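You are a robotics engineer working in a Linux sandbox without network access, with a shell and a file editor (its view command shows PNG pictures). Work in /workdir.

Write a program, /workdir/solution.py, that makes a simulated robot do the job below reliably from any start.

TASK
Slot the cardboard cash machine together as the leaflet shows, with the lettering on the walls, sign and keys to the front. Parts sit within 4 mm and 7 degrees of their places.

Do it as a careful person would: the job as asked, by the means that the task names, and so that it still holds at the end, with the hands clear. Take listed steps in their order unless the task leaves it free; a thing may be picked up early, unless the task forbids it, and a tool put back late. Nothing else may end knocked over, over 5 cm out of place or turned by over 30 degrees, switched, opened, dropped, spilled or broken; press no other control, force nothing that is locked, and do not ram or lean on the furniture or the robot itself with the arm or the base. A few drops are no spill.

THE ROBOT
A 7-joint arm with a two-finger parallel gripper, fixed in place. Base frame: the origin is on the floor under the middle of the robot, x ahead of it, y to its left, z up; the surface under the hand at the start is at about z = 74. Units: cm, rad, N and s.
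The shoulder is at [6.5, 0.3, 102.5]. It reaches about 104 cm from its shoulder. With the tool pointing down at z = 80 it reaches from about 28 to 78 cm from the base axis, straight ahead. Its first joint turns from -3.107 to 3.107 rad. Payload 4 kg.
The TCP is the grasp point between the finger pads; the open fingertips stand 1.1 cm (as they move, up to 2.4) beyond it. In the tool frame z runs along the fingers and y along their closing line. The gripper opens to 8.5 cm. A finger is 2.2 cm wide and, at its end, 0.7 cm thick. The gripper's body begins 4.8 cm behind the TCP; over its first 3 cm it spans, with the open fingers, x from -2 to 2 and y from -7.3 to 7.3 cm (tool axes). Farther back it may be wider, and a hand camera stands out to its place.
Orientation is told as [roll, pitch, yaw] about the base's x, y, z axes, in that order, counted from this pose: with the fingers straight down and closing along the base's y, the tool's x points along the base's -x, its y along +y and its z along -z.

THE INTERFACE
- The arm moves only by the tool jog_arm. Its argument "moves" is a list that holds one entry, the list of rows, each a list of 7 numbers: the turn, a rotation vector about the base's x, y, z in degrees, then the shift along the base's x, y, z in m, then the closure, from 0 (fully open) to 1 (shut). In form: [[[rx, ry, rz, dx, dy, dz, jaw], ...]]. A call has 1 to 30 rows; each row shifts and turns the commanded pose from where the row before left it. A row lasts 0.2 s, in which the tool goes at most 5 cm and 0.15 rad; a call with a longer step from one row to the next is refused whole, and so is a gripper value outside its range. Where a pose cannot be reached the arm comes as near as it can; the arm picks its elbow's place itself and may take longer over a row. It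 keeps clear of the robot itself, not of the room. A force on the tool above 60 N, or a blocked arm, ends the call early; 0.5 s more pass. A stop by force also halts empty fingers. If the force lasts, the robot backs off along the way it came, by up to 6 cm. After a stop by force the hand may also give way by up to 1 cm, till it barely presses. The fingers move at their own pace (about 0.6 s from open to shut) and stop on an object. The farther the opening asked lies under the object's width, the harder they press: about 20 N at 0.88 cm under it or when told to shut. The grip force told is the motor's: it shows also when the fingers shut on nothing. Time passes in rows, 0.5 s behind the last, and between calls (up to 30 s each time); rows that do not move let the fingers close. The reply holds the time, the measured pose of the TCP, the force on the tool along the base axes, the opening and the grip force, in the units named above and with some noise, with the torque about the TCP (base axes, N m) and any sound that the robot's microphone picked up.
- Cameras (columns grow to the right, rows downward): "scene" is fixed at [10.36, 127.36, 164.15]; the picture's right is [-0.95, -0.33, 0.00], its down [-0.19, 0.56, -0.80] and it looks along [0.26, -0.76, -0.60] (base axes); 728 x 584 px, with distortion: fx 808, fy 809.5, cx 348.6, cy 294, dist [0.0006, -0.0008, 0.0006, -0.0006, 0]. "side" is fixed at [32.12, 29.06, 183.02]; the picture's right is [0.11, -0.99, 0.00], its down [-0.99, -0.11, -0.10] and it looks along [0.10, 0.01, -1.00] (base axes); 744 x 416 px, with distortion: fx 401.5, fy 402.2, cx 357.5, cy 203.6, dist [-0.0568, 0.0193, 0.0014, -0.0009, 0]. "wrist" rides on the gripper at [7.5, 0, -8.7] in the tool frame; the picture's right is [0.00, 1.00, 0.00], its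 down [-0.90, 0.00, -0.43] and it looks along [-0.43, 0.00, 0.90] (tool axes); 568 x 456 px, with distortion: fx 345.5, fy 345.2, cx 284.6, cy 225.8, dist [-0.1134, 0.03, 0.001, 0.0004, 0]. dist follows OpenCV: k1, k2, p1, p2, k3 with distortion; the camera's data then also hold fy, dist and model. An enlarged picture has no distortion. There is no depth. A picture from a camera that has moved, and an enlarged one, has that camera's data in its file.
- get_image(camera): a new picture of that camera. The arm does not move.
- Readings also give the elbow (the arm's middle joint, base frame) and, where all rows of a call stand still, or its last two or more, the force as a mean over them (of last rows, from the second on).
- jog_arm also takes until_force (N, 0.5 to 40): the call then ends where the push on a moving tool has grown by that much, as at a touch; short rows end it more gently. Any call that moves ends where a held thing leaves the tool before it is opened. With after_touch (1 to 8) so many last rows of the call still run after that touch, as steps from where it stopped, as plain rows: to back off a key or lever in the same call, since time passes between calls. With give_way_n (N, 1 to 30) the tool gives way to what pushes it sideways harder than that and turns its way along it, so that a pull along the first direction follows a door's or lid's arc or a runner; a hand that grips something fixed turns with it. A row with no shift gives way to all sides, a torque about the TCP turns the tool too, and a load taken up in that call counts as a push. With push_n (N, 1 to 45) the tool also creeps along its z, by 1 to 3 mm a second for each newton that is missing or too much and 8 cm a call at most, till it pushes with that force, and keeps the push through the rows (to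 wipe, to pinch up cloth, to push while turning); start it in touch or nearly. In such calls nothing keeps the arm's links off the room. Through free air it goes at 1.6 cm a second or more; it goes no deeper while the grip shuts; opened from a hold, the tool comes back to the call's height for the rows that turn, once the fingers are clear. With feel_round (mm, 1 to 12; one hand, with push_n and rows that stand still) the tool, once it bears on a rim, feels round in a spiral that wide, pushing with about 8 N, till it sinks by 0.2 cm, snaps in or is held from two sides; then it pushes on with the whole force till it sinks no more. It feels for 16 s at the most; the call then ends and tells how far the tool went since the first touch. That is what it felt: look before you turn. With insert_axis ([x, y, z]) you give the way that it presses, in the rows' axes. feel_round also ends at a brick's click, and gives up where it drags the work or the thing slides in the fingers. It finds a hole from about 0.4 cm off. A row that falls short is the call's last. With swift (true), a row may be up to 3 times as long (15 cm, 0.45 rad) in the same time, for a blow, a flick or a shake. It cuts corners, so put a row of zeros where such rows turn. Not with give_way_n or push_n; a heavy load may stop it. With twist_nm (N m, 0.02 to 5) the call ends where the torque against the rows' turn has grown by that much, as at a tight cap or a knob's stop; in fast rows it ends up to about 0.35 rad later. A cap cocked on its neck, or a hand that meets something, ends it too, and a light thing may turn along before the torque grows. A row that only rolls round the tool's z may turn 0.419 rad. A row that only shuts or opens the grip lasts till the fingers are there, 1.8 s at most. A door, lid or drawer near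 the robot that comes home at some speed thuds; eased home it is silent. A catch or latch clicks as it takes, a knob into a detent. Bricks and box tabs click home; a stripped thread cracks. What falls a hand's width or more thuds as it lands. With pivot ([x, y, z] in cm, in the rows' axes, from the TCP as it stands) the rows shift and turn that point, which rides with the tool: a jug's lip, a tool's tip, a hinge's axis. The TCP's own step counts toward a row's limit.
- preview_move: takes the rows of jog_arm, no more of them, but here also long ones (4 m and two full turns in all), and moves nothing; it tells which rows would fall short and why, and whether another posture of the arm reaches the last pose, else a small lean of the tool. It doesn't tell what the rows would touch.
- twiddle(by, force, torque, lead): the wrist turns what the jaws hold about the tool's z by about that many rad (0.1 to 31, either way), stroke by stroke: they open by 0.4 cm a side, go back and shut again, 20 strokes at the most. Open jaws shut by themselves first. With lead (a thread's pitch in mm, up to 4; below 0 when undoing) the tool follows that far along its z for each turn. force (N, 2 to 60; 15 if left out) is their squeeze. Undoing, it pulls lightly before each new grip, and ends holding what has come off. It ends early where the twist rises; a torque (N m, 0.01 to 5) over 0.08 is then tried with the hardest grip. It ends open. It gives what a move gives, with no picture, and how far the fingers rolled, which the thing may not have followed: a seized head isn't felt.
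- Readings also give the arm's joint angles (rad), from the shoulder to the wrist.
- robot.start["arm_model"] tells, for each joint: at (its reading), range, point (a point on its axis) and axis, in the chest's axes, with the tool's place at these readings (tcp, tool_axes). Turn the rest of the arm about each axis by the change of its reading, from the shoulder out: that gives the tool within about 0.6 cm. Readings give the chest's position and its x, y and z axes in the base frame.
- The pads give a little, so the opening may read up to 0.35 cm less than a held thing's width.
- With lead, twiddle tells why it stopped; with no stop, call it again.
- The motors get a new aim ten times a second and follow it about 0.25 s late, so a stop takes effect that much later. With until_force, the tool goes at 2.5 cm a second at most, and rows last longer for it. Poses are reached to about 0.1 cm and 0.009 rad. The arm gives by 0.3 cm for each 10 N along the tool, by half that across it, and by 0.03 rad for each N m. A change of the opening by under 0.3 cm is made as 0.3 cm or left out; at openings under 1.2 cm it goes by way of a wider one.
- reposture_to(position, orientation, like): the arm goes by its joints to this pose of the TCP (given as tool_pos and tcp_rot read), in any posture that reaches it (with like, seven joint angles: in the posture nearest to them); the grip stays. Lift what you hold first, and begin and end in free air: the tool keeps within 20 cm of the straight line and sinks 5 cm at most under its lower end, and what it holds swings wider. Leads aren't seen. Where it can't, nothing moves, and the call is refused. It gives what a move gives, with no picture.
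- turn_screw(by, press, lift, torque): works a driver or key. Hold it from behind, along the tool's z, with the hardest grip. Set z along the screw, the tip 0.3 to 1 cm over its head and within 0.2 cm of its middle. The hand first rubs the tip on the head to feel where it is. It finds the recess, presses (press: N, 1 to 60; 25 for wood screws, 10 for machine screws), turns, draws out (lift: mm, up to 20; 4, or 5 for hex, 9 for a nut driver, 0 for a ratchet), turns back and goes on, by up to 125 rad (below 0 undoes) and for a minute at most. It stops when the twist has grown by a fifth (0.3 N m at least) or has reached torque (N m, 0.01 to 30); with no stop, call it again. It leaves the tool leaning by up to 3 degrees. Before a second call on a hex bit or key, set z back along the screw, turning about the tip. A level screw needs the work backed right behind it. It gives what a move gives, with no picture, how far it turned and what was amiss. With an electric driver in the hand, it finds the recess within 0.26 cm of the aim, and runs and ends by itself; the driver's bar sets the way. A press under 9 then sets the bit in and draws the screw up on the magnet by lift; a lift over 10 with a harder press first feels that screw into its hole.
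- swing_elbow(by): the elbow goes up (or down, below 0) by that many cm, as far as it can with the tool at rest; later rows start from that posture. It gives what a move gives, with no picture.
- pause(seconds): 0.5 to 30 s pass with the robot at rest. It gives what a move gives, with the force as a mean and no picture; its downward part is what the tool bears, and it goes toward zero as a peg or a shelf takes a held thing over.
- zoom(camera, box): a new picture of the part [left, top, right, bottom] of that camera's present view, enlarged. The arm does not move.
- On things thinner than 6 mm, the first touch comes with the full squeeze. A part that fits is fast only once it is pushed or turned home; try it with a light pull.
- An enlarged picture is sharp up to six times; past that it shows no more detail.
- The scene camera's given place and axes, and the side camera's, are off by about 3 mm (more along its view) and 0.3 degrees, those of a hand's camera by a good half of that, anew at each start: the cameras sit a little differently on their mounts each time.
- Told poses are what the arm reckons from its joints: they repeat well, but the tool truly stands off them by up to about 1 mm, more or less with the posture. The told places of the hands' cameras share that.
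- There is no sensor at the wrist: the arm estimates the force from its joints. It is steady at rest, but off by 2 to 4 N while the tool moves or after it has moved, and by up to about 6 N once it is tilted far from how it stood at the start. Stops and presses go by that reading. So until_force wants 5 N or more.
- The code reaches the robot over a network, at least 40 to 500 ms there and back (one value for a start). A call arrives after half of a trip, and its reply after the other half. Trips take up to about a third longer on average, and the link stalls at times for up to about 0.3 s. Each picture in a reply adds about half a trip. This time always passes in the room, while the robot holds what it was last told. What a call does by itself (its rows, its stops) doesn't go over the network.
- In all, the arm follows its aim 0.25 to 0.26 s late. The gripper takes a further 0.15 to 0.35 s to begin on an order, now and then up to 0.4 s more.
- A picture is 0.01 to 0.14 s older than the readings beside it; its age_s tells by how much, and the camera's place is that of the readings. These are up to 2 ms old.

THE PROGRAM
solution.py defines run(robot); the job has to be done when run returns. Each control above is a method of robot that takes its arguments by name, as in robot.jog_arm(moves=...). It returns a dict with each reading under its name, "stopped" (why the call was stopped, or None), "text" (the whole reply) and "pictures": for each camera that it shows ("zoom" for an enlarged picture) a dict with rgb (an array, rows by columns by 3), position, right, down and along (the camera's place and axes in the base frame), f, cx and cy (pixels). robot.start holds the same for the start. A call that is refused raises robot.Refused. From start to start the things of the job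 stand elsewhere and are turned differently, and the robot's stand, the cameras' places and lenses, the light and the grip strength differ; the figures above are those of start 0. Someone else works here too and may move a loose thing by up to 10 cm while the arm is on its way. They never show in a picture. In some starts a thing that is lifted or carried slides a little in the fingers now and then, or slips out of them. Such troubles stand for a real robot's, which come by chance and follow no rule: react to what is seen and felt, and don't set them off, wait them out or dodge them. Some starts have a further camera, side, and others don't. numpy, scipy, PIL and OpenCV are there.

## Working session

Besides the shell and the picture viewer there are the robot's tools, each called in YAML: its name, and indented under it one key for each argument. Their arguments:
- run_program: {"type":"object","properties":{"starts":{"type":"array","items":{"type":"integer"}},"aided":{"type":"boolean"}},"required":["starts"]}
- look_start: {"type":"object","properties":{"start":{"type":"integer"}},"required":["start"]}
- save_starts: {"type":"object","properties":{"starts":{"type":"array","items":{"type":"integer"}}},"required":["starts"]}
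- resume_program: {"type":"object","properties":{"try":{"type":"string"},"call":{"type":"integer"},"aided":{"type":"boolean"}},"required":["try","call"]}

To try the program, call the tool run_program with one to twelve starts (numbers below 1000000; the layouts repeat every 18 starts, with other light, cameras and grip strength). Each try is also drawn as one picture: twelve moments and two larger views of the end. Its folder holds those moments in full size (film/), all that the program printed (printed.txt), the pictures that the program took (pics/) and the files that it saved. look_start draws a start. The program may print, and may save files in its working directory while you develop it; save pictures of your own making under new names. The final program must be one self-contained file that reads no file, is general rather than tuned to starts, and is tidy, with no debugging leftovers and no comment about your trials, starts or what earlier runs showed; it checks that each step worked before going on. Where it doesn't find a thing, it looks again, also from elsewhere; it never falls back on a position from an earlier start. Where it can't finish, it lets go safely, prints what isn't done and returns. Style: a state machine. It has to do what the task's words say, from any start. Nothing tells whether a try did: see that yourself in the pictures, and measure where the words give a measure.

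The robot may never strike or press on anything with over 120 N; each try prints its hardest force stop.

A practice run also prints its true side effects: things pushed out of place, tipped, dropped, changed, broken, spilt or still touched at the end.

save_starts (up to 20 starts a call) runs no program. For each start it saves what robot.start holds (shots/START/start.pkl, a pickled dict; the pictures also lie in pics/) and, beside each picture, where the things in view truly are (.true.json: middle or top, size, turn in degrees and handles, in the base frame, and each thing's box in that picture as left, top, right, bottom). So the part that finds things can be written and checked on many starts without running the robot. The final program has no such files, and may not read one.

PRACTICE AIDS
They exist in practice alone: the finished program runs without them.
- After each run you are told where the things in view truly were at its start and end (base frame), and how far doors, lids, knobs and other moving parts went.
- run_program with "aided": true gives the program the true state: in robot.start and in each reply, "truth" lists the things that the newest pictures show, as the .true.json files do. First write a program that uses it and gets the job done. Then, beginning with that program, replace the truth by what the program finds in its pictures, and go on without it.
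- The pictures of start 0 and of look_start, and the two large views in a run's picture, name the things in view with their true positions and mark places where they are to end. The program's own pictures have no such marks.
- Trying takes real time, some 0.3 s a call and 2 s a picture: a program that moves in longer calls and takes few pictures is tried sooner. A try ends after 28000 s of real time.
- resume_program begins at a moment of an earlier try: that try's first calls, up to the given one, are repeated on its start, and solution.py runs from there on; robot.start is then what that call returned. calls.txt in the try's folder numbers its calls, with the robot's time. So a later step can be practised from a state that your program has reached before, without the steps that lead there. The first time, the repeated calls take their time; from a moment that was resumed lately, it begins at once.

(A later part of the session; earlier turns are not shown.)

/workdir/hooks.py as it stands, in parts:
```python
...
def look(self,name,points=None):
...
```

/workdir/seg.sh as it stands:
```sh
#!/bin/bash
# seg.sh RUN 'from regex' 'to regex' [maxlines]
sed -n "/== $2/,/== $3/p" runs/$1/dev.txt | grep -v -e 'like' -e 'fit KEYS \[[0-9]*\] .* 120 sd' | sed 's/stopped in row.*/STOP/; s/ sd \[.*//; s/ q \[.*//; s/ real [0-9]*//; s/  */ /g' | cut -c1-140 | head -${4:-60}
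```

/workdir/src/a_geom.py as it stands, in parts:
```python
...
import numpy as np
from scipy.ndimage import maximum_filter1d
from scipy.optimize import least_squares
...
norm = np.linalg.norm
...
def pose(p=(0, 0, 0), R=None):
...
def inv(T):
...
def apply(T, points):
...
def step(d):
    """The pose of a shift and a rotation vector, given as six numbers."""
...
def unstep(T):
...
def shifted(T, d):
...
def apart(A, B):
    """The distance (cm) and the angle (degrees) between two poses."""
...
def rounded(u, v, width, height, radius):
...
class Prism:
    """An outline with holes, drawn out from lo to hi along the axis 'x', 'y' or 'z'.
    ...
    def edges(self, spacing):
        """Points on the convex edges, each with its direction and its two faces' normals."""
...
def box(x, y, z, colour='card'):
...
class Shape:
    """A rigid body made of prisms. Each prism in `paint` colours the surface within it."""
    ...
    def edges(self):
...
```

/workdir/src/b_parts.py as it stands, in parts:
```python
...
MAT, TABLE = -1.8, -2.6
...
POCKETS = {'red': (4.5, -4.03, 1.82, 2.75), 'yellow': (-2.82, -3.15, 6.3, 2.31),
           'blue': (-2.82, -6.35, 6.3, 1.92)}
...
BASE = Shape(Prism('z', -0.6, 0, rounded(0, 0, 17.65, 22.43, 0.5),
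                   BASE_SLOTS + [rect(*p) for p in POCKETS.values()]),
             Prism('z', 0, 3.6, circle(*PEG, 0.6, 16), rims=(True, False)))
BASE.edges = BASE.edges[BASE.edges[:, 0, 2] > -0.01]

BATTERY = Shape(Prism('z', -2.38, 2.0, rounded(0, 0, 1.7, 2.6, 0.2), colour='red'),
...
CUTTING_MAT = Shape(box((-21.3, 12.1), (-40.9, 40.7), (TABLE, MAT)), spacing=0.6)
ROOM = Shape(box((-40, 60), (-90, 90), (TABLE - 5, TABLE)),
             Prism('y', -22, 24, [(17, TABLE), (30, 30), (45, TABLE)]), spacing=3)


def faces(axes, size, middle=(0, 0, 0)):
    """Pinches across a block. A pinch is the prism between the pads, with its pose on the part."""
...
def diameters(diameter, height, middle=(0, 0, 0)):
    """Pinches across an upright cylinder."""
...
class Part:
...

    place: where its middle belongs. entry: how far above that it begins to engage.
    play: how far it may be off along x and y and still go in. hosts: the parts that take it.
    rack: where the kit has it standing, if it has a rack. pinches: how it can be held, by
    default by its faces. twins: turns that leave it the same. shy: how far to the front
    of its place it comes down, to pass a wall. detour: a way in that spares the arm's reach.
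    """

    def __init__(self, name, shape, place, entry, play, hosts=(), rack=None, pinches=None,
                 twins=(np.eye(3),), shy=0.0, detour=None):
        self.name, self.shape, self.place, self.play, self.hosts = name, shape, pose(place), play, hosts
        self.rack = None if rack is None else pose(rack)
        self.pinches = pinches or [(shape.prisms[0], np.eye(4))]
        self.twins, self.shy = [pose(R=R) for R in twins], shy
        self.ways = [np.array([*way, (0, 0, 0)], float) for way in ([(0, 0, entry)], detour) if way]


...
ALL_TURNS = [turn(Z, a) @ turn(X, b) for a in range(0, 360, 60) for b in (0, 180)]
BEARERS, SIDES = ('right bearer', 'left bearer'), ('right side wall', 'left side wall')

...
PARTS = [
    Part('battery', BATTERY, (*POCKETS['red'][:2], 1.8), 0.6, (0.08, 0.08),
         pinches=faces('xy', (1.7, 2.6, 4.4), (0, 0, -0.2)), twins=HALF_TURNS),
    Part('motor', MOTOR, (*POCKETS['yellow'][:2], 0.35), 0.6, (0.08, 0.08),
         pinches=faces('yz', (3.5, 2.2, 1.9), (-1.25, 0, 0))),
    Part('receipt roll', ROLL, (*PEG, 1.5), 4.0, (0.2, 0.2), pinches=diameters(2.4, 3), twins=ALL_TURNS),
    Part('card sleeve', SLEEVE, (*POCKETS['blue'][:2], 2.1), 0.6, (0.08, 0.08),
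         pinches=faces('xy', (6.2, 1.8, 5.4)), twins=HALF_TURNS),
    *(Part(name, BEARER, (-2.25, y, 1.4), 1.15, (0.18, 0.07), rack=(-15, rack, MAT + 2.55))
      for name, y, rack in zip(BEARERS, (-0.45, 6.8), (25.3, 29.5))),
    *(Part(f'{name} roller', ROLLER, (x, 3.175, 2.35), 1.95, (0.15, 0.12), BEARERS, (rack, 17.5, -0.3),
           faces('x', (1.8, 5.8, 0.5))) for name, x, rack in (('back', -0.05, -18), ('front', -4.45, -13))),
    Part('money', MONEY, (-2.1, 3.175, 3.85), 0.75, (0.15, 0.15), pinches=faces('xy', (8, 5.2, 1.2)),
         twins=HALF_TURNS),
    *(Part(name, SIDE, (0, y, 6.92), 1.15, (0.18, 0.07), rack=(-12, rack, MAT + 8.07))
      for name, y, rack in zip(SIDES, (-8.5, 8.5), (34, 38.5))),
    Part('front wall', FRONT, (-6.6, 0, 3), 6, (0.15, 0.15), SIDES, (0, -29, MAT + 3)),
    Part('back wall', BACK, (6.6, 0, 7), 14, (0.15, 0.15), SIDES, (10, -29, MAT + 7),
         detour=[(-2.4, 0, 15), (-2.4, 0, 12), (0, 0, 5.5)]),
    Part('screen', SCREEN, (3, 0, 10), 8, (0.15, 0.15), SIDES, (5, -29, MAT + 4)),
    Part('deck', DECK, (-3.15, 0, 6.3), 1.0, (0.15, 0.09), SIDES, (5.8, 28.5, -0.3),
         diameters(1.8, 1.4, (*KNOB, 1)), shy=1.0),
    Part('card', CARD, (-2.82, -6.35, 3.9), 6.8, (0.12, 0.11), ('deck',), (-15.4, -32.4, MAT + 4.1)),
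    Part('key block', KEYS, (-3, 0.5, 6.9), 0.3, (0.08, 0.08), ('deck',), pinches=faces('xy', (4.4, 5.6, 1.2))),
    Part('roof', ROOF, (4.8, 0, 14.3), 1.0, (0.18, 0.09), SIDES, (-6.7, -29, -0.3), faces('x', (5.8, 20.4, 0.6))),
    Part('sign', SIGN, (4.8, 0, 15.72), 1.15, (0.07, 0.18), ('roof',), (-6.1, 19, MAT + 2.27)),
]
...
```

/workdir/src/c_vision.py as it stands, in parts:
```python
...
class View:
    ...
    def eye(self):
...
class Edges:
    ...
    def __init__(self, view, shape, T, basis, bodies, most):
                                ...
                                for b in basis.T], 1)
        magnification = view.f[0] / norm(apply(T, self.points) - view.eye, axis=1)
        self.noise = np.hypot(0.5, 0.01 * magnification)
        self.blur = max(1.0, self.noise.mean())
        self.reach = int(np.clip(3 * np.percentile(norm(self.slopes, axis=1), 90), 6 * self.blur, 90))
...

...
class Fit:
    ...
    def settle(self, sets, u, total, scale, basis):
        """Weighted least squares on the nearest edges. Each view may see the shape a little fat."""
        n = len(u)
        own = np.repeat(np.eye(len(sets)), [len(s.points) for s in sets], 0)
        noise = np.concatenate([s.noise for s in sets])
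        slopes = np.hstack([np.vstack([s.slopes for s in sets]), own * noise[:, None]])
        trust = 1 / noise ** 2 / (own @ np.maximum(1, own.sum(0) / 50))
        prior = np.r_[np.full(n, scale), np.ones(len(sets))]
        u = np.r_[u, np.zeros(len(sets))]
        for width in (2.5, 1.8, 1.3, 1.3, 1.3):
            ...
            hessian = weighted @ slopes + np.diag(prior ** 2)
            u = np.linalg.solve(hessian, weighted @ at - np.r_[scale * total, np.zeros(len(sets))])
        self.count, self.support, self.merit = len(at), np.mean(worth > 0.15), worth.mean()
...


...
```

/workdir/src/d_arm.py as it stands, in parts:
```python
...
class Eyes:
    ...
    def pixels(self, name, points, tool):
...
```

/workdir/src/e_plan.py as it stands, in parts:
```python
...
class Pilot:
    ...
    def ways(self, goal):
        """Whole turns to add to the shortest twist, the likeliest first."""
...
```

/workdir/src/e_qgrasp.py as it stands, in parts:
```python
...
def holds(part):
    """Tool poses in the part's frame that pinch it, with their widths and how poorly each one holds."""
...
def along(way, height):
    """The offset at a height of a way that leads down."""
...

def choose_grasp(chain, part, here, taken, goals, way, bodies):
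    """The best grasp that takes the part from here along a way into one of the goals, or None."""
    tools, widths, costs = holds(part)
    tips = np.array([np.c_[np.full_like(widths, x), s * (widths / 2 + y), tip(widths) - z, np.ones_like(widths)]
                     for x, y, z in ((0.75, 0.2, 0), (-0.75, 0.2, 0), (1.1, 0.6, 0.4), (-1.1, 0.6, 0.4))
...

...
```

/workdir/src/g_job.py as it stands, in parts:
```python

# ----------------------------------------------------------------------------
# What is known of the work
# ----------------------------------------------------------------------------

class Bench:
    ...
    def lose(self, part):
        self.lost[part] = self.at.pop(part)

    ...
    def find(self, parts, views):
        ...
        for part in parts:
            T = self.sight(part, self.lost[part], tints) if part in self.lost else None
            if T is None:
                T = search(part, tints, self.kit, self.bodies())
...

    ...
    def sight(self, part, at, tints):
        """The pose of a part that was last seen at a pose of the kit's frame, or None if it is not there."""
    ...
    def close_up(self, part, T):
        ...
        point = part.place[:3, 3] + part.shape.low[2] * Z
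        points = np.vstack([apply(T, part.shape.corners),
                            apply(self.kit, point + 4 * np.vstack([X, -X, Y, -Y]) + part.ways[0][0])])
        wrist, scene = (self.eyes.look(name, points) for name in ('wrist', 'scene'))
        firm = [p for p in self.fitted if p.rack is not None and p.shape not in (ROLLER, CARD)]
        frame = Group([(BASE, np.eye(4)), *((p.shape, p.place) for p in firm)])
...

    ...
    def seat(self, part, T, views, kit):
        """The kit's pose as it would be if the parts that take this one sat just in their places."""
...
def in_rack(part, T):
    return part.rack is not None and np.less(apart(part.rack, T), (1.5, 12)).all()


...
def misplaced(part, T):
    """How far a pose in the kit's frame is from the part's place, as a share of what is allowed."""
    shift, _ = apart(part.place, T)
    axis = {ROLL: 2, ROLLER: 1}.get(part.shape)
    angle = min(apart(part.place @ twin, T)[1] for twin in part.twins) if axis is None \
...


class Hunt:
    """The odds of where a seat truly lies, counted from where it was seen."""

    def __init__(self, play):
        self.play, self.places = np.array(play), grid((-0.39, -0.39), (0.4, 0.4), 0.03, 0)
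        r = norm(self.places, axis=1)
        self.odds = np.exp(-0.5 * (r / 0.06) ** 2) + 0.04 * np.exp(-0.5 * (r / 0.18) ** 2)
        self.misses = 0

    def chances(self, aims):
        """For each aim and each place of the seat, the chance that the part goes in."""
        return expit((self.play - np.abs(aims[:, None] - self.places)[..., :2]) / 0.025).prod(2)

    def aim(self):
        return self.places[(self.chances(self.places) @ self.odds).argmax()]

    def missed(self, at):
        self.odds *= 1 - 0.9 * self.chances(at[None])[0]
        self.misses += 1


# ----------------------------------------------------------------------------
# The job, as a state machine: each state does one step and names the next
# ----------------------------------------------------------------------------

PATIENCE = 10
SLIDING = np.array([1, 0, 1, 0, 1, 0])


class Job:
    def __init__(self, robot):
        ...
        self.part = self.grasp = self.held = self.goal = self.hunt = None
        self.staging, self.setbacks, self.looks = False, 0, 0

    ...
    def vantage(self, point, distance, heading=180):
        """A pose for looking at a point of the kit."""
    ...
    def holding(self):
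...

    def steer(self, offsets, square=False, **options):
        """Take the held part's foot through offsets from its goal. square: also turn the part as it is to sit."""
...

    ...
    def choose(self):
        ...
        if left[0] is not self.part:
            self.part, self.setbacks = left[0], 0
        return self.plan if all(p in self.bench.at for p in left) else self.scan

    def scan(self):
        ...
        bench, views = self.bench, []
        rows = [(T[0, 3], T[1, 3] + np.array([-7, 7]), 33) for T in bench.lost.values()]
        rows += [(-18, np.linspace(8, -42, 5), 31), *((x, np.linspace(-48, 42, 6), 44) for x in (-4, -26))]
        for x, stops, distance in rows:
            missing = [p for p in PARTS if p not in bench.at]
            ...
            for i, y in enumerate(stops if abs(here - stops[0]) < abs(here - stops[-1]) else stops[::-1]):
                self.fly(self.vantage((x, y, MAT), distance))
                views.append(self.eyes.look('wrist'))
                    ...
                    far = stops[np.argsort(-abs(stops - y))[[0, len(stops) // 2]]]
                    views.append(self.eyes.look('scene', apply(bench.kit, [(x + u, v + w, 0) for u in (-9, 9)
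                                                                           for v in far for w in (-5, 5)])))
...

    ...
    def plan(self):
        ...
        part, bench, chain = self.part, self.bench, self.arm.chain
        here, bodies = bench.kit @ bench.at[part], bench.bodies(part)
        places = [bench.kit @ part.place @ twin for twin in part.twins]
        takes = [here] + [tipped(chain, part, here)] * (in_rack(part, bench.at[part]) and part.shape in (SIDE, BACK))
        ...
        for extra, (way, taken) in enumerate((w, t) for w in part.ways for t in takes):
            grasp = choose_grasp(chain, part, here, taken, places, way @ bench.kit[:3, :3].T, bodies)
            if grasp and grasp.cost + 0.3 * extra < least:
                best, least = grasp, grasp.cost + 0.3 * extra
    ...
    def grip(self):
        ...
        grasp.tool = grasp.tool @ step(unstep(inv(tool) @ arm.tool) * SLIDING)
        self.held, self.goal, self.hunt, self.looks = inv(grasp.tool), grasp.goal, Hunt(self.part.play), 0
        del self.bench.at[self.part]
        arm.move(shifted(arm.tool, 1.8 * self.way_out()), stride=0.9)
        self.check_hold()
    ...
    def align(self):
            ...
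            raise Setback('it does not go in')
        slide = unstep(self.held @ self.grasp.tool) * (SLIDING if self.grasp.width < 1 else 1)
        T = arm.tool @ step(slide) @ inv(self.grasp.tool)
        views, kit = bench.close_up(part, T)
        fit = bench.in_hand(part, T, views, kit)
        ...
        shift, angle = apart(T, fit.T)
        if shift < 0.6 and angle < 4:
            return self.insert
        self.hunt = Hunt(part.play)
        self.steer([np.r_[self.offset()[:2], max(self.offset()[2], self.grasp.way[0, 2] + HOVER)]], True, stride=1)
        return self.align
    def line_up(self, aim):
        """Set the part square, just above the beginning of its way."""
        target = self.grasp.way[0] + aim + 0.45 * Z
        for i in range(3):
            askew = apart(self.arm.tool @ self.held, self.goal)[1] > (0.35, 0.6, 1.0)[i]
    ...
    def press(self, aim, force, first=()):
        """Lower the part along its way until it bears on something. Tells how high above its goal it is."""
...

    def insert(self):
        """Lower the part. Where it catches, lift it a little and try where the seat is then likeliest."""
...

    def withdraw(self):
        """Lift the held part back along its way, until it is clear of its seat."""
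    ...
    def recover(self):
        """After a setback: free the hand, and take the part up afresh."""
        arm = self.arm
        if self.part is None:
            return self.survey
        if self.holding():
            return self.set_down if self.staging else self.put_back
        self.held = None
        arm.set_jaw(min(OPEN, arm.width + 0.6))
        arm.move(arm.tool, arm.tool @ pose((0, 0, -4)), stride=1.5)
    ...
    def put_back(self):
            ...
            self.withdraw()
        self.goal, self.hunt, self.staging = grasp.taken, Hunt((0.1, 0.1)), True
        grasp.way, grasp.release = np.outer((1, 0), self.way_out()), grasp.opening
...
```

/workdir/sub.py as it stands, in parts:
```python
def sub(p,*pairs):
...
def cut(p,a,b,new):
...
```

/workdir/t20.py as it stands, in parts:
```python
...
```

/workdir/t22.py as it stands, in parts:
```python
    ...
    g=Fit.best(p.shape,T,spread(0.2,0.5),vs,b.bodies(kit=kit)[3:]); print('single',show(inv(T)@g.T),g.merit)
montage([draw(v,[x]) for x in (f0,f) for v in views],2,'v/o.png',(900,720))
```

View /workdir/v/o.png

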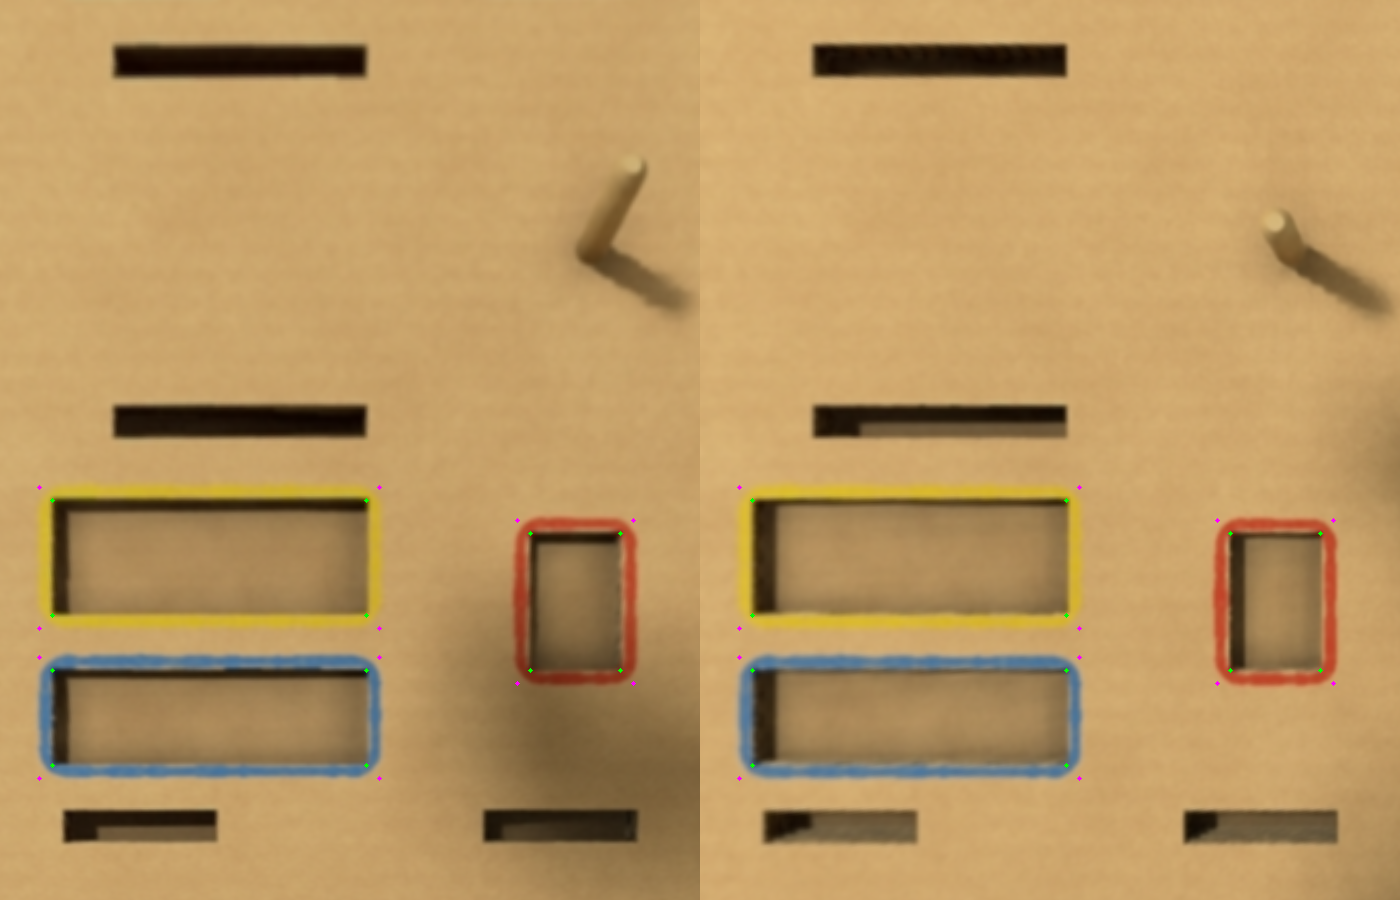

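```bash
cd /workdir; cp -r src src_015; cat > ed1.py <<'E'
from sub import *
sub('src/b_parts.py',
("""BASE.edges = BASE.edges[BASE.edges[:, 0, 2] > -0.01]
""","""PAINTED_RINGS = [Prism('z', 0, 0.002, rounded(x, y, w + 0.54, h + 0.54, 0.5), rims=(False, True))
                 for x, y, w, h in POCKETS.values()]
BASE.edges = np.vstack([BASE.edges[BASE.edges[:, 0, 2] > -0.01], *(ring.edges(0.3) for ring in PAINTED_RINGS)])
"""),
("""ROOM = Shape(box((-40, 60), (-90, 90), (TABLE - 5, TABLE)),
             Prism('y', -22, 24, [(17, TABLE), (30, 30), (45, TABLE)]), spacing=3)
""","""TABLE_TOP = box((-40, 60), (-90, 90), (TABLE - 5, TABLE))
LEAFLET = Prism('y', -22, 24, [(17, TABLE), (30, 30), (45, TABLE)])
WALL = box((-70, 60), (-75, -63), (TABLE, 70))
CLOTHS = [box((5, 25), (45, 62), (TABLE, 6.5)), box((5, 30), (-62, -42), (TABLE, 0.5))]
ROOM = Shape(TABLE_TOP, LEAFLET, WALL, *CLOTHS, spacing=3)
"""),
("""    place: where its middle belongs. entry: how far above that it begins to engage.
    play: how far it may be off along x and y and still go in. hosts: the parts that take it.
    rack: where the kit has it standing, if it has a rack. pinches: how it can be held, by
    default by its faces. twins: turns that leave it the same. shy: how far to the front
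    of its place it comes down, to pass a wall. detour: a way in that spares the arm's reach.
    \"\"\"

    def __init__(self, name, shape, place, entry, play, hosts=(), rack=None, pinches=None,
                 twins=(np.eye(3),), shy=0.0, detour=None):
        self.name, self.shape, self.place, self.play, self.hosts = name, shape, pose(place), play, hosts
""","""    place: where its middle belongs. gates: the heights above that at which it has to find an
    opening, each with how far it may then be off along x and y. hosts: the parts that take it.
    rack: where the kit has it standing, if it has a rack. pinches: how it can be held, by
    default by its faces. twins: turns that leave it the same. entry: the height from which it
    goes straight down, by default its first gate. shy: how far to the front of its place it
    comes down, to pass a wall. detour: a way in that spares the arm's reach.
    \"\"\"

    def __init__(self, name, shape, place, gates, hosts=(), rack=None, pinches=None,
                 twins=(np.eye(3),), entry=None, shy=0.0, detour=None):
        self.name, self.shape, self.place, self.gates, self.hosts = name, shape, pose(place), gates, hosts
"""),
("for way in ([(0, 0, entry)], detour) if way]","for way in ([(0, 0, entry or max(gates))], detour) if way]"),
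("BEARERS, SIDES =","FREE = 9.0\nBEARERS, SIDES ="),
("1.8), 0.6, (0.08, 0.08),","1.8), {0.6: (0.08, 0.08)},"),
("0.35), 0.6, (0.08, 0.08),","0.35), {0.6: (0.08, 0.08)},"),
("4.0, (0.2, 0.2), pinches=diameters(2.4, 3), twins=ALL_TURNS),","{3.6: (0.2, 0.2)}, pinches=diameters(2.4, 3), twins=ALL_TURNS, entry=4),"),
("2.1), 0.6, (0.08, 0.08),","2.1), {0.6: (0.08, 0.08)},"),
("1.4), 1.15, (0.18, 0.07),","1.4), {1.15: (0.18, 0.07)},"),
("1.95, (0.15, 0.12),","{1.95: (0.15, 0.12)},"),
("0.75, (0.15, 0.15),","{0.75: (0.15, 0.15)},"),
("6.92), 1.15, (0.18, 0.07),","6.92), {1.15: (0.18, 0.07)},"),
("6, (0.15, 0.15), SIDES, (0, -29, MAT + 3)),","{3: (0.15, 0.15)}, SIDES, (0, -29, MAT + 3), entry=6),"),
("14, (0.15, 0.15), SIDES, (10, -29, MAT + 7),\n         detour","{11: (FREE, 0.15), 3: (0.15, FREE)}, SIDES, (10, -29, MAT + 7),\n         entry=14, detour"),
("8, (0.15, 0.15), SIDES, (5, -29, MAT + 4)),","{5: (FREE, 0.15), 3: (0.15, FREE)}, SIDES, (5, -29, MAT + 4), entry=8),"),
("1.0, (0.15, 0.09),","{1.0: (0.15, 0.09)},"),
("3.9), 6.8, (0.12, 0.11), ('deck',), (-15.4","4.5), {6.2: (0.15, 0.11), 4.4: (0.15, 0.11)}, ('deck',),\n         (-15.4"),
("0.3, (0.08, 0.08), ('deck',),","{0.3: (0.08, 0.08)}, ('deck',),"),
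("1.0, (0.18, 0.09), SIDES, (-6.7, -29, -0.3), faces","{1.0: (0.18, 0.09)}, SIDES, (-6.7, -29, -0.3),\n         faces"),
("1.15, (0.07, 0.18),","{1.15: (0.07, 0.18)},"),
)
sub('src/c_vision.py',
("""        magnification = view.f[0] / norm(apply(T, self.points) - view.eye, axis=1)
        self.noise = np.hypot(0.5, 0.01 * magnification)
""","""        distance = norm(apply(T, self.points) - view.eye, axis=1)
        self.noise = np.hypot(0.5, 0.01 * view.f[0] / distance)
        self.swell = ((self.pixels - self.pixels.mean(0)) * self.normals).sum(1) * 0.01 * (distance.mean() / 150) ** 2
"""),
("""Each view may see the shape a little fat.\"\"\"
        n = len(u)""","""

        Each view may see the shape a little fat, and a far one a little too large or too small.
        \"\"\"
        n, extra = len(u), np.zeros(2 * len(sets))"""),
("edges. \n","edges.\n"),
("""        noise = np.concatenate([s.noise for s in sets])
        slopes = np.hstack([np.vstack([s.slopes for s in sets]), own * noise[:, None]])""",
"""        noise, swell = np.concatenate([s.noise for s in sets]), np.concatenate([s.swell for s in sets])
        slopes = np.hstack([np.vstack([s.slopes for s in sets]), own * noise[:, None], own * swell[:, None]])"""),
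("np.r_[np.full(n, scale), np.ones(len(sets))]","np.r_[np.full(n, scale), extra + 1]"),
("np.r_[u, np.zeros(len(sets))]","np.r_[u, extra]"),
("np.r_[scale * total, np.zeros(len(sets))]","np.r_[scale * total, extra]"),
)
sub('src/e_qgrasp.py',
("""def choose_grasp(chain, part, here, taken, goals, way, bodies):
    \"\"\"The best grasp that takes the part from here along a way into one of the goals, or None.\"\"\"
    tools, widths, costs = holds(part)
""","""def choose_grasp(chain, part, here, taken, goals, way, bodies, shunned=()):
    \"\"\"The best grasp that takes the part from here along a way into one of the goals, or None.

    shunned: the tool's poses on the part in grasps that have failed.
    \"\"\"
    tools, widths, costs = holds(part)
    for failed in shunned:
        costs = costs + 0.5 * ((tools[:, :3, :3] * failed[:3, :3]).sum((1, 2)) > 2.85)
"""))
sub('src/g_job.py',
("self.lost[part] = self.at.pop(part)","self.lost[part] = [self.at.pop(part)]"),
("""            T = self.sight(part, self.lost[part], tints) if part in self.lost else None
            if T is None:""","""            sightings = (self.sight(part, at, tints) for at in self.lost.get(part, ()))
            T = next((T for T in sightings if T is not None), None)
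            if T is None:"""),
("""        points = np.vstack([apply(T, part.shape.corners),
                            apply(self.kit, point + 4 * np.vstack([X, -X, Y, -Y]) + part.ways[0][0])])
        wrist, scene = (self.eyes.look(name, points) for name in ('wrist', 'scene'))
""","""        around, corners = np.array([X, -X, Y, -Y]), apply(T, part.shape.corners)
        wrist, scene = (self.eyes.look(name, np.vstack([corners, apply(self.kit, point + part.ways[0][0] + r * around)]))
                        for name, r in (('wrist', 6.5), ('scene', 4.5)))
"""),
("np.less(apart(part.rack, T), (1.5, 12)).all()","all(np.less(apart(part.rack, T), (1.5, 12)))"),
("""    \"\"\"How far a pose in the kit's frame is from the part's place, as a share of what is allowed.\"\"\"
    shift, _ = apart(part.place, T)
""","""    \"\"\"How far a pose in the kit's frame is from the part's place, as a share of what is allowed.\"\"\"
    shift = norm(np.maximum((T - part.place)[:3, 3], (-np.inf, -np.inf, 0)))
"""),
("self.staging, self.setbacks, self.looks = False, 0, 0","self.staging, self.setbacks, self.looks, self.shunned = False, 0, 0, []"),
("self.part, self.setbacks = left[0], 0","self.part, self.setbacks, self.shunned = left[0], 0, []"),
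("""        rows = [(T[0, 3], T[1, 3] + np.array([-7, 7]), 33) for T in bench.lost.values()]
        rows += [(-18, np.linspace(8, -42, 5), 31), *((x, np.linspace(-48, 42, 6), 44) for x in (-4, -26))]
        for x, stops, distance in rows:""","""        rows = [(T[0, 3], T[1, 3] + np.array([-7, 7]), T[2, 3], 33) for T, *_ in bench.lost.values()]
        rows += [(-18, np.linspace(8, -42, 5), MAT, 31), *((x, np.linspace(-48, 42, 6), MAT, 44) for x in (-4, -26))]
        for x, stops, z, distance in rows:"""),
("self.vantage((x, y, MAT), distance)","self.vantage((x, y, z), distance)"),
("(x + u, v + w, 0) for u","(x + u, v + w, z) for u"),
("""        here, bodies = bench.kit @ bench.at[part], bench.bodies(part)
        places =""","""        if misplaced(part, bench.at[part]) < 0.8:
            return self.verify
        here, bodies = bench.kit @ bench.at[part], bench.bodies(part)
        places ="""),
("way @ bench.kit[:3, :3].T, bodies)\n            if grasp and","way @ bench.kit[:3, :3].T, bodies, self.shunned)\n            if grasp and"),
("Hunt(self.part.play), 0\n        del self.bench.at[self.part]\n","Hunt(self.part.gates), 0\n        del self.bench.at[self.part]\n        if self.engaged():\n            return self.align\n"),
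("""        slide = unstep(self.held @ self.grasp.tool) * (SLIDING if self.grasp.width < 1 else 1)
        T = arm.tool @ step(slide) @ inv(self.grasp.tool)
""","""        T = arm.tool @ inv(self.grasp.tool)
"""),
("""        if shift < 0.6 and angle < 4:
            return self.insert
        self.hunt = Hunt(part.play)
""","""        if shift > 0.35 or angle > 2.5:
            slide = unstep(self.held @ self.grasp.tool) * (SLIDING if self.grasp.width < 1 else 1)
            self.grasp.tool, self.hunt = self.grasp.tool @ inv(step(slide)), Hunt(part.gates)
        if (shift < 0.6 and angle < 4) or self.engaged():
            return self.insert
"""),
("""        \"\"\"Set the part square, just above the beginning of its way.\"\"\"
        target = self.grasp.way[0] + aim + 0.45 * Z
""","""        \"\"\"Set the part square, just above the beginning of its way, or where it is if it is engaged.\"\"\"
        way = self.grasp.way
        target = along(way, self.offset()[2] if self.engaged() else way[0, 2] + 0.45) + aim
"""),
("""    def steer(self""","""    def engaged(self):
        \"\"\"Whether the held part is so far into its seat that drawing it out might lift its neighbours.\"\"\"
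        offset = self.offset()
        return not self.staging and offset[2] < max(self.part.gates) - 0.8 \\
            and norm(offset - along(self.grasp.way, offset[2])) < 0.7

    def steer(self"""),
("""        if self.holding():
            return self.set_down if self.staging else self.put_back
        self.held = None
""","""        if self.setbacks > 1 and self.grasp:
            self.shunned.append(self.grasp.tool)
        if self.holding():
            return self.release if self.engaged() else self.set_down if self.staging else self.put_back
        if self.held is not None:
            last = arm.tool @ self.held
            near = [T for T in (self.grasp.taken, self.goal) if norm((T - last)[:2, 3]) < 6]
            bench.lost[self.part] = [inv(bench.kit) @ T for T in (*near, last)]
        self.held = self.grasp = None
"""),
("""        arm = self.arm
        if self.part is None:""","""        arm, bench = self.arm, self.bench
        if self.part is None:"""),
("Hunt((0.1, 0.1)), True","Hunt({1: (0.1, 0.1)}), True"),
)
cut('src/g_job.py','class Hunt:','\n\n# ------','''class Hunt:
    """The odds of where a seat truly lies along x and y, counted from where it was seen."""

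    PLACES = 0.03 * np.arange(-20, 21)

    def __init__(self, gates):
        self.gates, self.play = gates, np.min(list(gates.values()), 0)
        r = np.hypot(*np.meshgrid(*(self.PLACES / max(0.06, 0.55 * p) for p in self.play), indexing='ij'))
        self.odds = np.exp(-0.5 * r ** 2) + 0.04 * np.exp(-0.5 * (r / 3) ** 2)

    def chances(self, aims, play):
        """Along one axis: the chance that the part goes in, for each aim and each place of the seat."""
        return expit((play - np.abs(np.subtract.outer(aims, self.PLACES))) / 0.025)

    def aim(self):
        along_x, along_y = (self.chances(self.PLACES, p) for p in self.play)
        i, j = np.unravel_index((along_x @ self.odds @ along_y.T).argmax(), self.odds.shape)
        return np.array([self.PLACES[i], self.PLACES[j], 0])

    def caught(self, at, height):
        """Learn from a try that ended at a height: it passed the gates above, and not the next one."""
        for gate, play in sorted(self.gates.items(), reverse=True):
            chance = np.outer(self.chances(at[0], play[0]), self.chances(at[1], play[1]))
            if gate < height + 0.8:
                self.odds *= 1 - 0.9 * chance
                break
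            self.odds *= 0.2 + chance
''')
cut('src/g_job.py','    def insert(self):','    def withdraw(self):','''    def sink(self, aim, first):
        """Press gently; where a bevel has taken the part, follow it more firmly. Tells the height that is left."""
        way = self.grasp.way
        height, before = self.press(aim, 6, first), np.inf
        while 0.15 < height < min(before - 0.15, way[0, 2] - min(0.25, way[0, 2] / 2)):
            aim = (self.offset() - along(way, height)) * (1, 1, 0)
            height, before = self.press(aim, 13 if height < HOME and not self.staging else 9), height
        return height

    def insert(self):
        """Lower the part. Where it catches, lift it a little and try where the seat is then likeliest."""
        way, axes, first = self.grasp.way, self.bench.kit[:3, :3], []
        aim = axes @ self.hunt.aim()
        self.line_up(aim)
        for _ in range(3):
            height = self.sink(aim, first)
            if height < min(HOME, way[0, 2] / 2):
                return self.release
            self.hunt.caught(axes.T @ (self.offset() - along(way, height)), height)
            aim = axes @ self.hunt.aim()
            first = [self.offset() + 0.3 * Z, along(way, height + 0.4) + aim]
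        if self.staging:
            return self.release
        self.steer([self.offset() + (0.3 if self.engaged() else 0.9) * Z], stride=0.8)
        return self.align

''')
sub('src/g_job.py',("PATIENCE = 10\n","PATIENCE = 10\nHOME = 0.7\n"))
E
python ed1.py; cat sub.py; python build.py dev; python t20.py 015_start8 015_start10 2>&1 | cut -c1-150
```

```text
def sub(p,*pairs):
    s=open(p).read()
    for a,b in pairs:
        assert s.count(a)==1,(p,a,s.count(a)); s=s.replace(a,b)
    open(p,'w').write(s)
def cut(p,a,b,new):
    s=open(p).read(); i=s.index(a); j=s.index(b,i+1) if b else len(s)
    open(p,'w').write(s[:i]+new+s[j:])
2034 lines
start8 40 battery    2 [-0.02  0.07 -0.05 -0.34 -0.30 -0.00] 0.94/0.59 | wrist [-0.01 -0.00  0.01] 0.95 | seat [-0.01  0.01 -0.04] 1s
start8 59 motor      2 [ 0.00  0.00 -0.08  0.37  0.59  0.26] 0.89/0.53 | wrist [ 0.02 -0.01  0.07] 0.86 | seat [ 0.01  0.01  0.01] 2s
start8 80 receipt ro 2 [-0.04  0.01 -0.05  0.28  0.36  0.01] 0.99/0.73 | wrist [ 0.01 -0.01 -0.02] 0.99 | seat [-0.08  0.04 -0.07] 1s
start8 100 card sleev 2 [-0.03 -0.01  0.04  0.17 -0.00 -0.34] 0.94/0.57 | wrist [ 0.01 -0.00  0.02] 0.93 | seat [ 0.03 -0.01  0.08] 1s
start8 121 right bear 2 [ 0.02  0.00 -0.04  0.10  0.10  0.08] 0.94/0.56 | wrist [-0.06 -0.03 -0.01] 0.95 | seat [ 0.01 -0.02 -0.02] 2s
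start8 140 left beare 2 [ 0.09 -0.02 -0.03 -0.07 -0.13  0.18] 0.95/0.56 | wrist [-0.08 -0.00  0.06] 0.94 | seat [ 0.07 -0.01 -0.08] 2s
start8 159 back rolle 2 [ 0.00  0.10  0.03 -0.54  0.03 -0.16] 0.94/0.51 | wrist [-0.01 -0.10 -0.11] 0.91 | seat [ 0.05  0.03 -0.01] 2s
start8 178 front roll 2 [-0.00  0.09  0.18  0.76  0.02 -0.41] 0.92/0.50 | wrist [-0.01 -0.17 -0.23] 0.94 | seat [ 0.11  0.06  0.21] 2s
start8 197 money      2 [-0.00  0.01  0.03 -0.55  0.41  0.35] 0.99/0.67 | wrist [ 0.00 -0.02 -0.02] 1.00 | seat [ 0.08 -0.01 -0.01] 1s
start8 236 right side 2 [ 0.08  0.03 -0.11  0.19  0.34 -0.03] 0.93/0.55 | wrist [-0.03 -0.00  0.07] 0.93 | seat [ 0.02  0.08 -0.02] 2s
start8 255 left side  2 [ 0.24  0.00 -0.04  0.23 -0.09 -0.21] 0.91/0.52 | wrist [-0.13 -0.03 -0.00] 0.97 | seat [ 0.15 -0.00 -0.04] 2s
start8 283 front wall 2 [ 0.00  0.40  0.29  0.71  0.52 -0.20] 0.95/0.63 | wrist [ 0.03 -0.39 -0.26] 0.91 | seat [ 0.04 -0.02 -0.05] 1s
start8 304 back wall  2 [-0.07  0.02 -0.14  0.04  0.13 -0.08] 0.94/0.58 | wrist [ 0.03  0.03  0.14] 0.92 | seat [-0.04 -0.09 -0.06] 1s
start8 325 screen     2 [ 0.04  0.24  0.21  0.34  0.15 -0.05] 0.94/0.59 | wrist [-0.01 -0.26 -0.21] 0.93 | seat [ 0.13 -0.14  0.01] 1s
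start10 40 battery    2 [ 0.11 -0.01 -0.12 -0.41  0.12  0.06] 0.94/0.58 | wrist [-0.41 -0.02 -0.47] 0.94 | seat [ 0.07  0.00  0.09] 1s
start10 59 motor      2 [-0.00 -0.00 -0.06  0.32 -0.11 -0.57] 0.88/0.49 | wrist [ 0.05 -0.02  0.05] 0.89 | seat [ 0.03  0.03 -0.00] 2s
start10 80 receipt ro 2 [ 0.02 -0.02  0.12 -0.05 -0.07  0.02] 0.99/0.62 | wrist [-0.03 -0.04 -0.09] 0.97 | seat [-0.03 -0.03 -0.04] 1s
start10 101 card sleev 2 [-0.00 -0.13 -0.04 -0.58  0.10  0.21] 0.93/0.62 | wrist [-0.01 -0.01  0.00] 0.96 | seat [ 0.01  0.02 -0.03] 2s
start10 150 right bear 2 [-0.08 -0.00  0.01  0.05  0.10 -0.27] 0.90/0.61 | wrist [ 0.03 -0.03 -0.03] 0.93 | seat [ 0.03  0.07 -0.05] 2s
start10 170 left beare 2 [-0.03 -0.03 -0.10 -0.22  0.31 -0.02] 0.92/0.62 | wrist [-0.01  0.04  0.06] 0.91 | seat [-0.01  0.05 -0.11] 1s
start10 191 back rolle 2 [-0.00 -0.05 -0.01 -0.38 -0.00  0.11] 0.93/0.53 | wrist [-0.00 -0.04 -0.05] 0.92 | seat [ 0.00 -0.03 -0.15] 2s
start10 210 front roll 2 [ 0.02 -0.03  0.06 -0.19  0.06  0.16] 0.91/0.48 | wrist [-0.02 -0.07 -0.09] 0.91 | seat [ 0.03  0.05 -0.01] 2s
start10 229 money      2 [-0.03 -0.01  0.02 -0.04 -0.22 -0.03] 0.99/0.62 | wrist [-0.03 -0.03 -0.03] 0.99 | seat [ 0.08  0.05  0.01] 1s
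start10 248 right side 2 [-0.06  0.03  0.13 -0.02 -0.35 -0.28] 0.93/0.58 | wrist [ 0.05 -0.01 -0.15] 0.95 | seat [ 0.05  0.11  0.04] 2s
start10 268 left side  2 [-0.05 -0.01  0.03  0.21  0.17 -0.10] 0.96/0.63 | wrist [-0.07  0.01 -0.31] 0.95 | seat [ 0.04  0.13 -0.02] 2s
start10 303 front wall 2 [ 0.03 -0.08  0.03 -0.27  0.33 -0.06] 0.97/0.67 | wrist [-0.06  0.29 -0.06] 0.99 | seat [ 0.09  0.02  0.02] 1s
start10 323 back wall  2 [-0.05  0.02 -0.01  0.18 -0.06  0.20] 0.97/0.63 | wrist [ 0.04  0.13 -0.25] 0.99 | seat [ 0.07 -0.04 -0.06] 1s
start10 344 screen     2 [-0.04 -0.04  0.09 -0.25  0.16 -0.22] 0.97/0.67 | wrist [ 0.01  0.04 -0.09] 0.95 | seat [ 0.05  0.01  0.02] 1s
start10 366 deck       2 [ 0.08 -0.01 -0.08  0.65 -0.05  0.66] 0.97/0.69 | wrist [-0.03 -0.00  0.08] 0.98 | seat [ 0.06  0.02 -0.03] 2s
start10 390 card       2 [ 0.13 -0.00 -0.12  0.04  0.03 -0.21] 0.93/0.65 | wrist [-0.77  0.04 -0.01] 0.98 | seat [ 0.09  0.02  0.01] 2s
```

```bash
cd /workdir; sed -i 's/(900,720)/(760,608)/' t22.py; python t22.py 015_start8 'front wall'; ./seg.sh 015_start8 'front wall:plan' 'front wall:insert' 40 | uniq | grep -v 'fit FRONT' 
```

```text
[ 0.004  0.399  0.294  0.715  0.516 -0.197] 0.6293601268559036
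[ 0.027  0.007 -0.005  0.001  0.049 -0.161] 0.5171095480802871
single [ 0.032  0.     0.013  0.361  0.009 -0.187] 0.6453447434023812
single [ 0.065  0.012  0.009 -0.152  0.622 -0.381] 0.6232822437474399
== front wall:plan call 271
 choose_grasp c0.88 w0.6 o1.6 r1.7 tcp[ 0.00 -2.72 2.56] z[ 0.00 -0.00 -1.00] cam[ 0.00 1.00 -0.00] 1s
== front wall:approach call 271
 273 jog 21 t 384.6 [55.08, 2.35, 85.09] F [-0.7, -0.3, -0.1] w 1.68 0.2
== front wall:grip call 275
 276 jog 1 t 386.3 [55.02, 2.33, 84.7] F [-0.3, 0.9, -0.8] w 1.68 0.1 2s 
 277 jog 9 un=7 t 388.8 [55.03, 2.29, 80.88] F [0.6, -2.0, 0.2] w 1.68 0.0 3s 
 278 jog 2 un=7 t 389.9 [55.07, 2.3, 80.38] F [0.1, -1.9, 0.5] w 1.68 0.1 2s 
 279 jog 1 t 391.4 [55.03, 2.31, 80.37] F [-0.3, -1.3, -0.6] w 0.6 21.9 4s 
 280 jog 3 t 392.6 off [ 6.69 -28.99 0.04] rot [ 0.02 -0.17 -0.45] F [-0.3, -0.1, -1.3] w 0.6 22.2 5s 
== front wall:carry call 280
 282 jog 14 t 396.4 off [-0.03 0.01 7.15] rot [-0.10 0.12 0.06] F [1.5, 1.3, 0.2] w 0.6 21.9
== front wall:align call 282
 fit group [283] [ 0.05 -0.02 -0.03 -0.05 -0.05 -0.34] 0.95/0.54 500
 fit group [284] [-0.11 -0.01 -0.05 -0.01 0.06 0.18] 0.92/0.56 500
```

View /workdir/v/o.png

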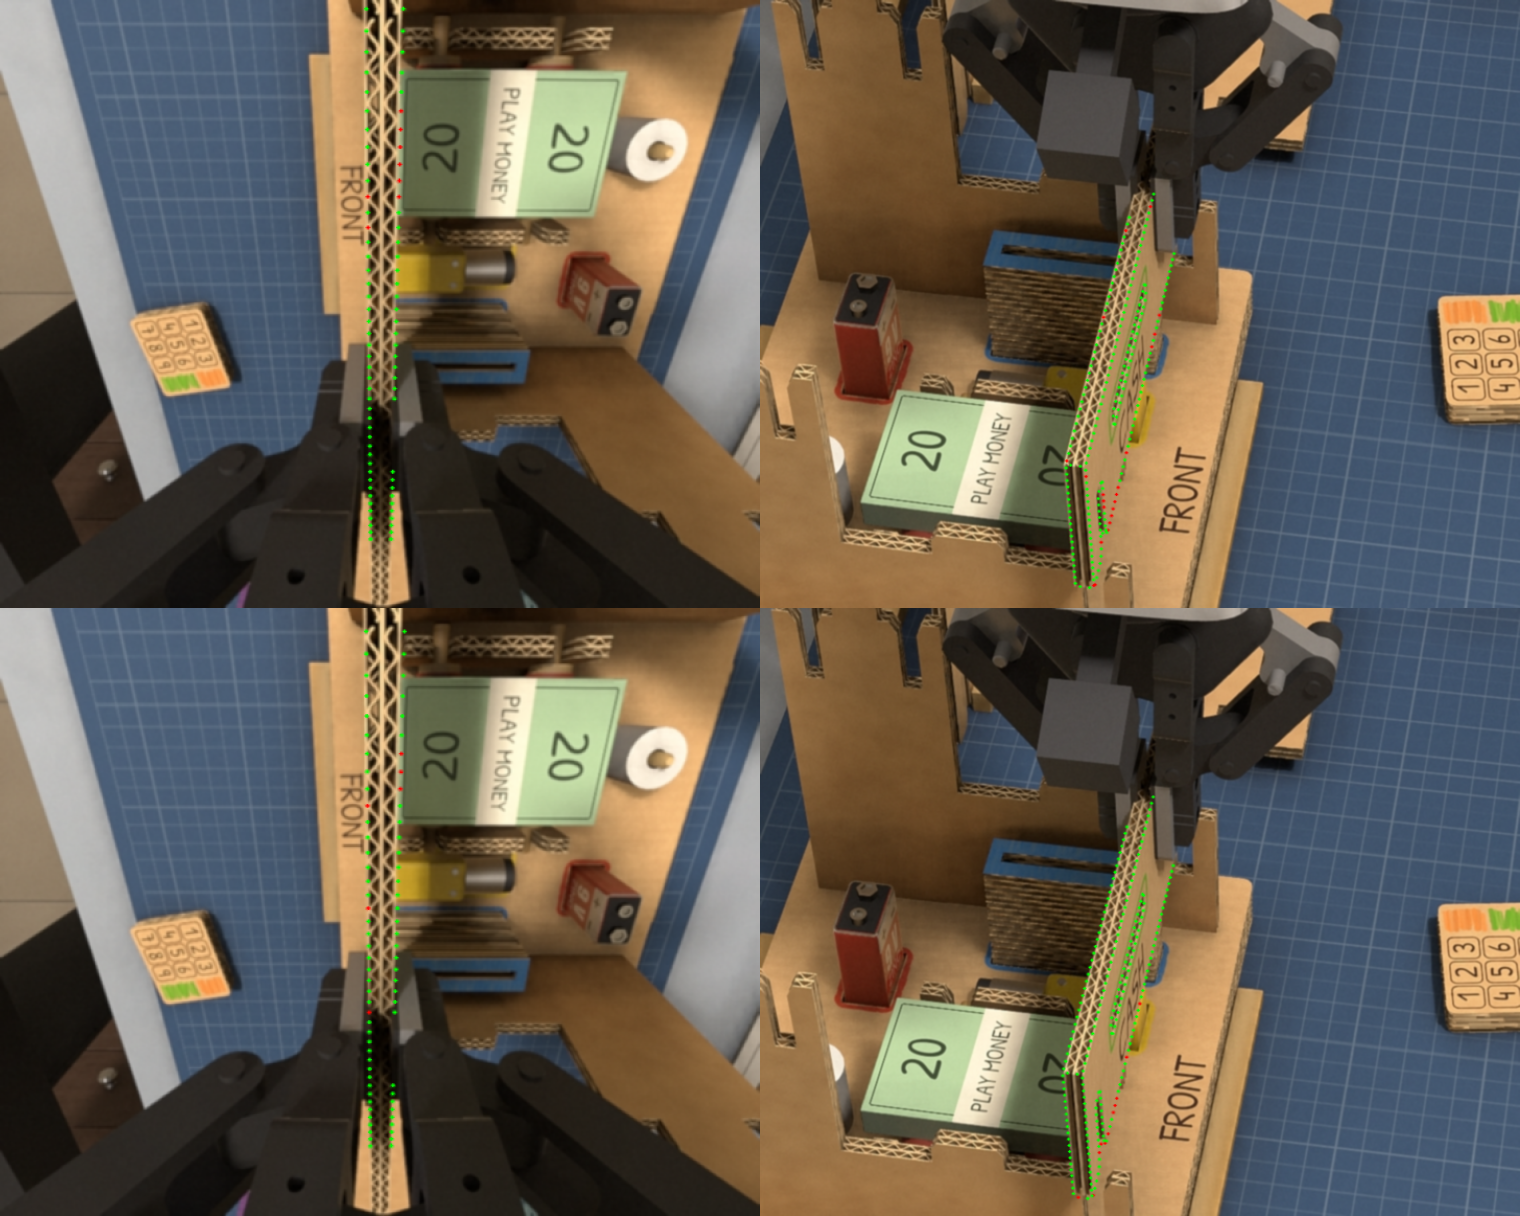

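```bash
cd /workdir; cat > ed2.py <<'E'
from sub import *
sub('src/c_vision.py',
("""        self.swell = ((self.pixels - self.pixels.mean(0)) * self.normals).sum(1) * 0.01 * (distance.mean() / 150) ** 2
""","""        swell = ((self.pixels - self.pixels.mean(0)) * self.normals).sum(1) * (distance.mean() / 1500) ** 2
        self.flaws = np.c_[self.noise, swell, self.normals * view.f[0] * distance.mean() / 350000]
"""),
("Each view may see the shape a little fat, and a far one a little too large or too small.","Each view may see the shape a little fat, and a far one a little scaled and shifted."),
("np.zeros(2 * len(sets))","np.zeros(4 * len(sets))"),
("""        noise, swell = np.concatenate([s.noise for s in sets]), np.concatenate([s.swell for s in sets])
        slopes = np.hstack([np.vstack([s.slopes for s in sets]), own * noise[:, None], own * swell[:, None]])""",
"""        noise = np.concatenate([s.noise for s in sets])
        slopes = np.hstack([np.vstack([s.slopes for s in sets]), block_diag(*(s.flaws for s in sets))])"""))
sub('src/a_geom.py',("from scipy.ndimage","from scipy.linalg import block_diag\nfrom scipy.ndimage"))
E
python ed2.py; (python t20.py 015_start8 015_start14 > /tmp/a.txt 2>&1 &  python t20.py 015_start10 014_start3 >/tmp/b.txt 2>&1; wait); cat /tmp/a.txt /tmp/b.txt | cut -c1-75 | grep -e wall -e screen -e side -e card -e beare -e key
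```

```text
start8 100 card sleev 2 [-0.02 -0.01  0.03  0.23 -0.11 -0.29] 0.94/0.57 | w
start8 140 left beare 2 [ 0.07 -0.02 -0.01 -0.07 -0.09  0.18] 0.96/0.56 | w
start8 236 right side 2 [ 0.05  0.03 -0.07  0.16  0.36 -0.02] 0.93/0.57 | w
start8 255 left side  2 [ 0.17 -0.02 -0.01  0.18 -0.23 -0.05] 0.94/0.56 | w
start8 283 front wall 2 [ 0.00  0.37  0.25  0.75  0.52 -0.18] 0.95/0.63 | w
start8 304 back wall  2 [-0.07  0.07 -0.07  0.12  0.14 -0.04] 0.94/0.59 | w
start8 325 screen     2 [ 0.05  0.16  0.05  0.12 -0.06 -0.04] 0.95/0.59 | w
start14 173 card sleev 2 [ 0.04 -0.04  0.04  0.27 -0.17  0.59] 0.96/0.66 | 
start14 212 left beare 2 [-0.02 -0.01 -0.03 -0.03  0.25 -0.06] 0.93/0.58 | 
start14 292 right side 2 [ 0.07 -0.00 -0.01 -0.17 -0.25  0.12] 0.94/0.62 | 
start14 319 left side  2 [-0.07  0.05  0.06 -0.65  0.28 -0.32] 0.94/0.63 | 
start14 338 front wall 2 [ 0.04 -0.01  0.10 -0.07  0.30 -0.02] 0.97/0.63 | 
start14 358 back wall  2 [ 0.01 -0.19 -0.32 -2.51  0.12  0.17] 0.98/0.69 | 
start14 380 screen     2 [-0.01  0.05 -0.01 -0.30  0.38 -0.07] 0.99/0.68 | 
start14 421 card       2 [ 0.01 -0.06  0.11 -0.00  0.39 -0.01] 0.95/0.68 | 
start10 101 card sleev 2 [-0.01 -0.10 -0.02 -0.65 -0.19  0.40] 0.96/0.64 | 
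start10 170 left beare 2 [-0.05 -0.02 -0.09 -0.07  0.25 -0.04] 0.93/0.63 | 
start10 248 right side 2 [-0.06  0.03  0.15 -0.02 -0.37 -0.29] 0.94/0.59 | 
start10 268 left side  2 [-0.06 -0.01  0.02  0.21  0.17 -0.09] 0.97/0.63 | 
start10 303 front wall 2 [ 0.01 -0.01 -0.01  0.12  0.22  0.09] 0.98/0.68 | 
start10 323 back wall  2 [-0.05  0.02 -0.02  0.20 -0.07  0.21] 0.97/0.63 | 
start10 344 screen     2 [-0.04 -0.04  0.08 -0.25  0.16 -0.22] 0.97/0.67 | 
start10 390 card       2 [ 0.12 -0.00 -0.13  0.15 -0.09 -0.30] 0.96/0.67 | 
start3 166 card sleev 2 [-0.22  0.01  0.01  0.51  0.09 -0.17] 0.93/0.59 | w
start3 263 left beare 2 [ 0.24 -0.07 -0.05 -0.31  0.17 -0.18] 0.95/0.62 | w
start3 363 right side 2 [ 0.15  0.01  0.17 -0.53  0.29 -0.16] 0.94/0.64 | w
start3 408 left side  2 [ 0.14  0.00  0.01 -0.39  0.22 -0.12] 0.97/0.63 | w
start3 478 front wall 2 [ 0.03 -0.10  0.01 -0.73  0.17 -0.01] 0.99/0.71 | w
start3 499 back wall  2 [-0.02  0.07  0.08 -0.28 -0.00  0.01] 0.98/0.73 | w
start3 562 screen     2 [-0.03 -0.30 -0.05 -0.42  0.55  0.07] 0.99/0.74 | w
```

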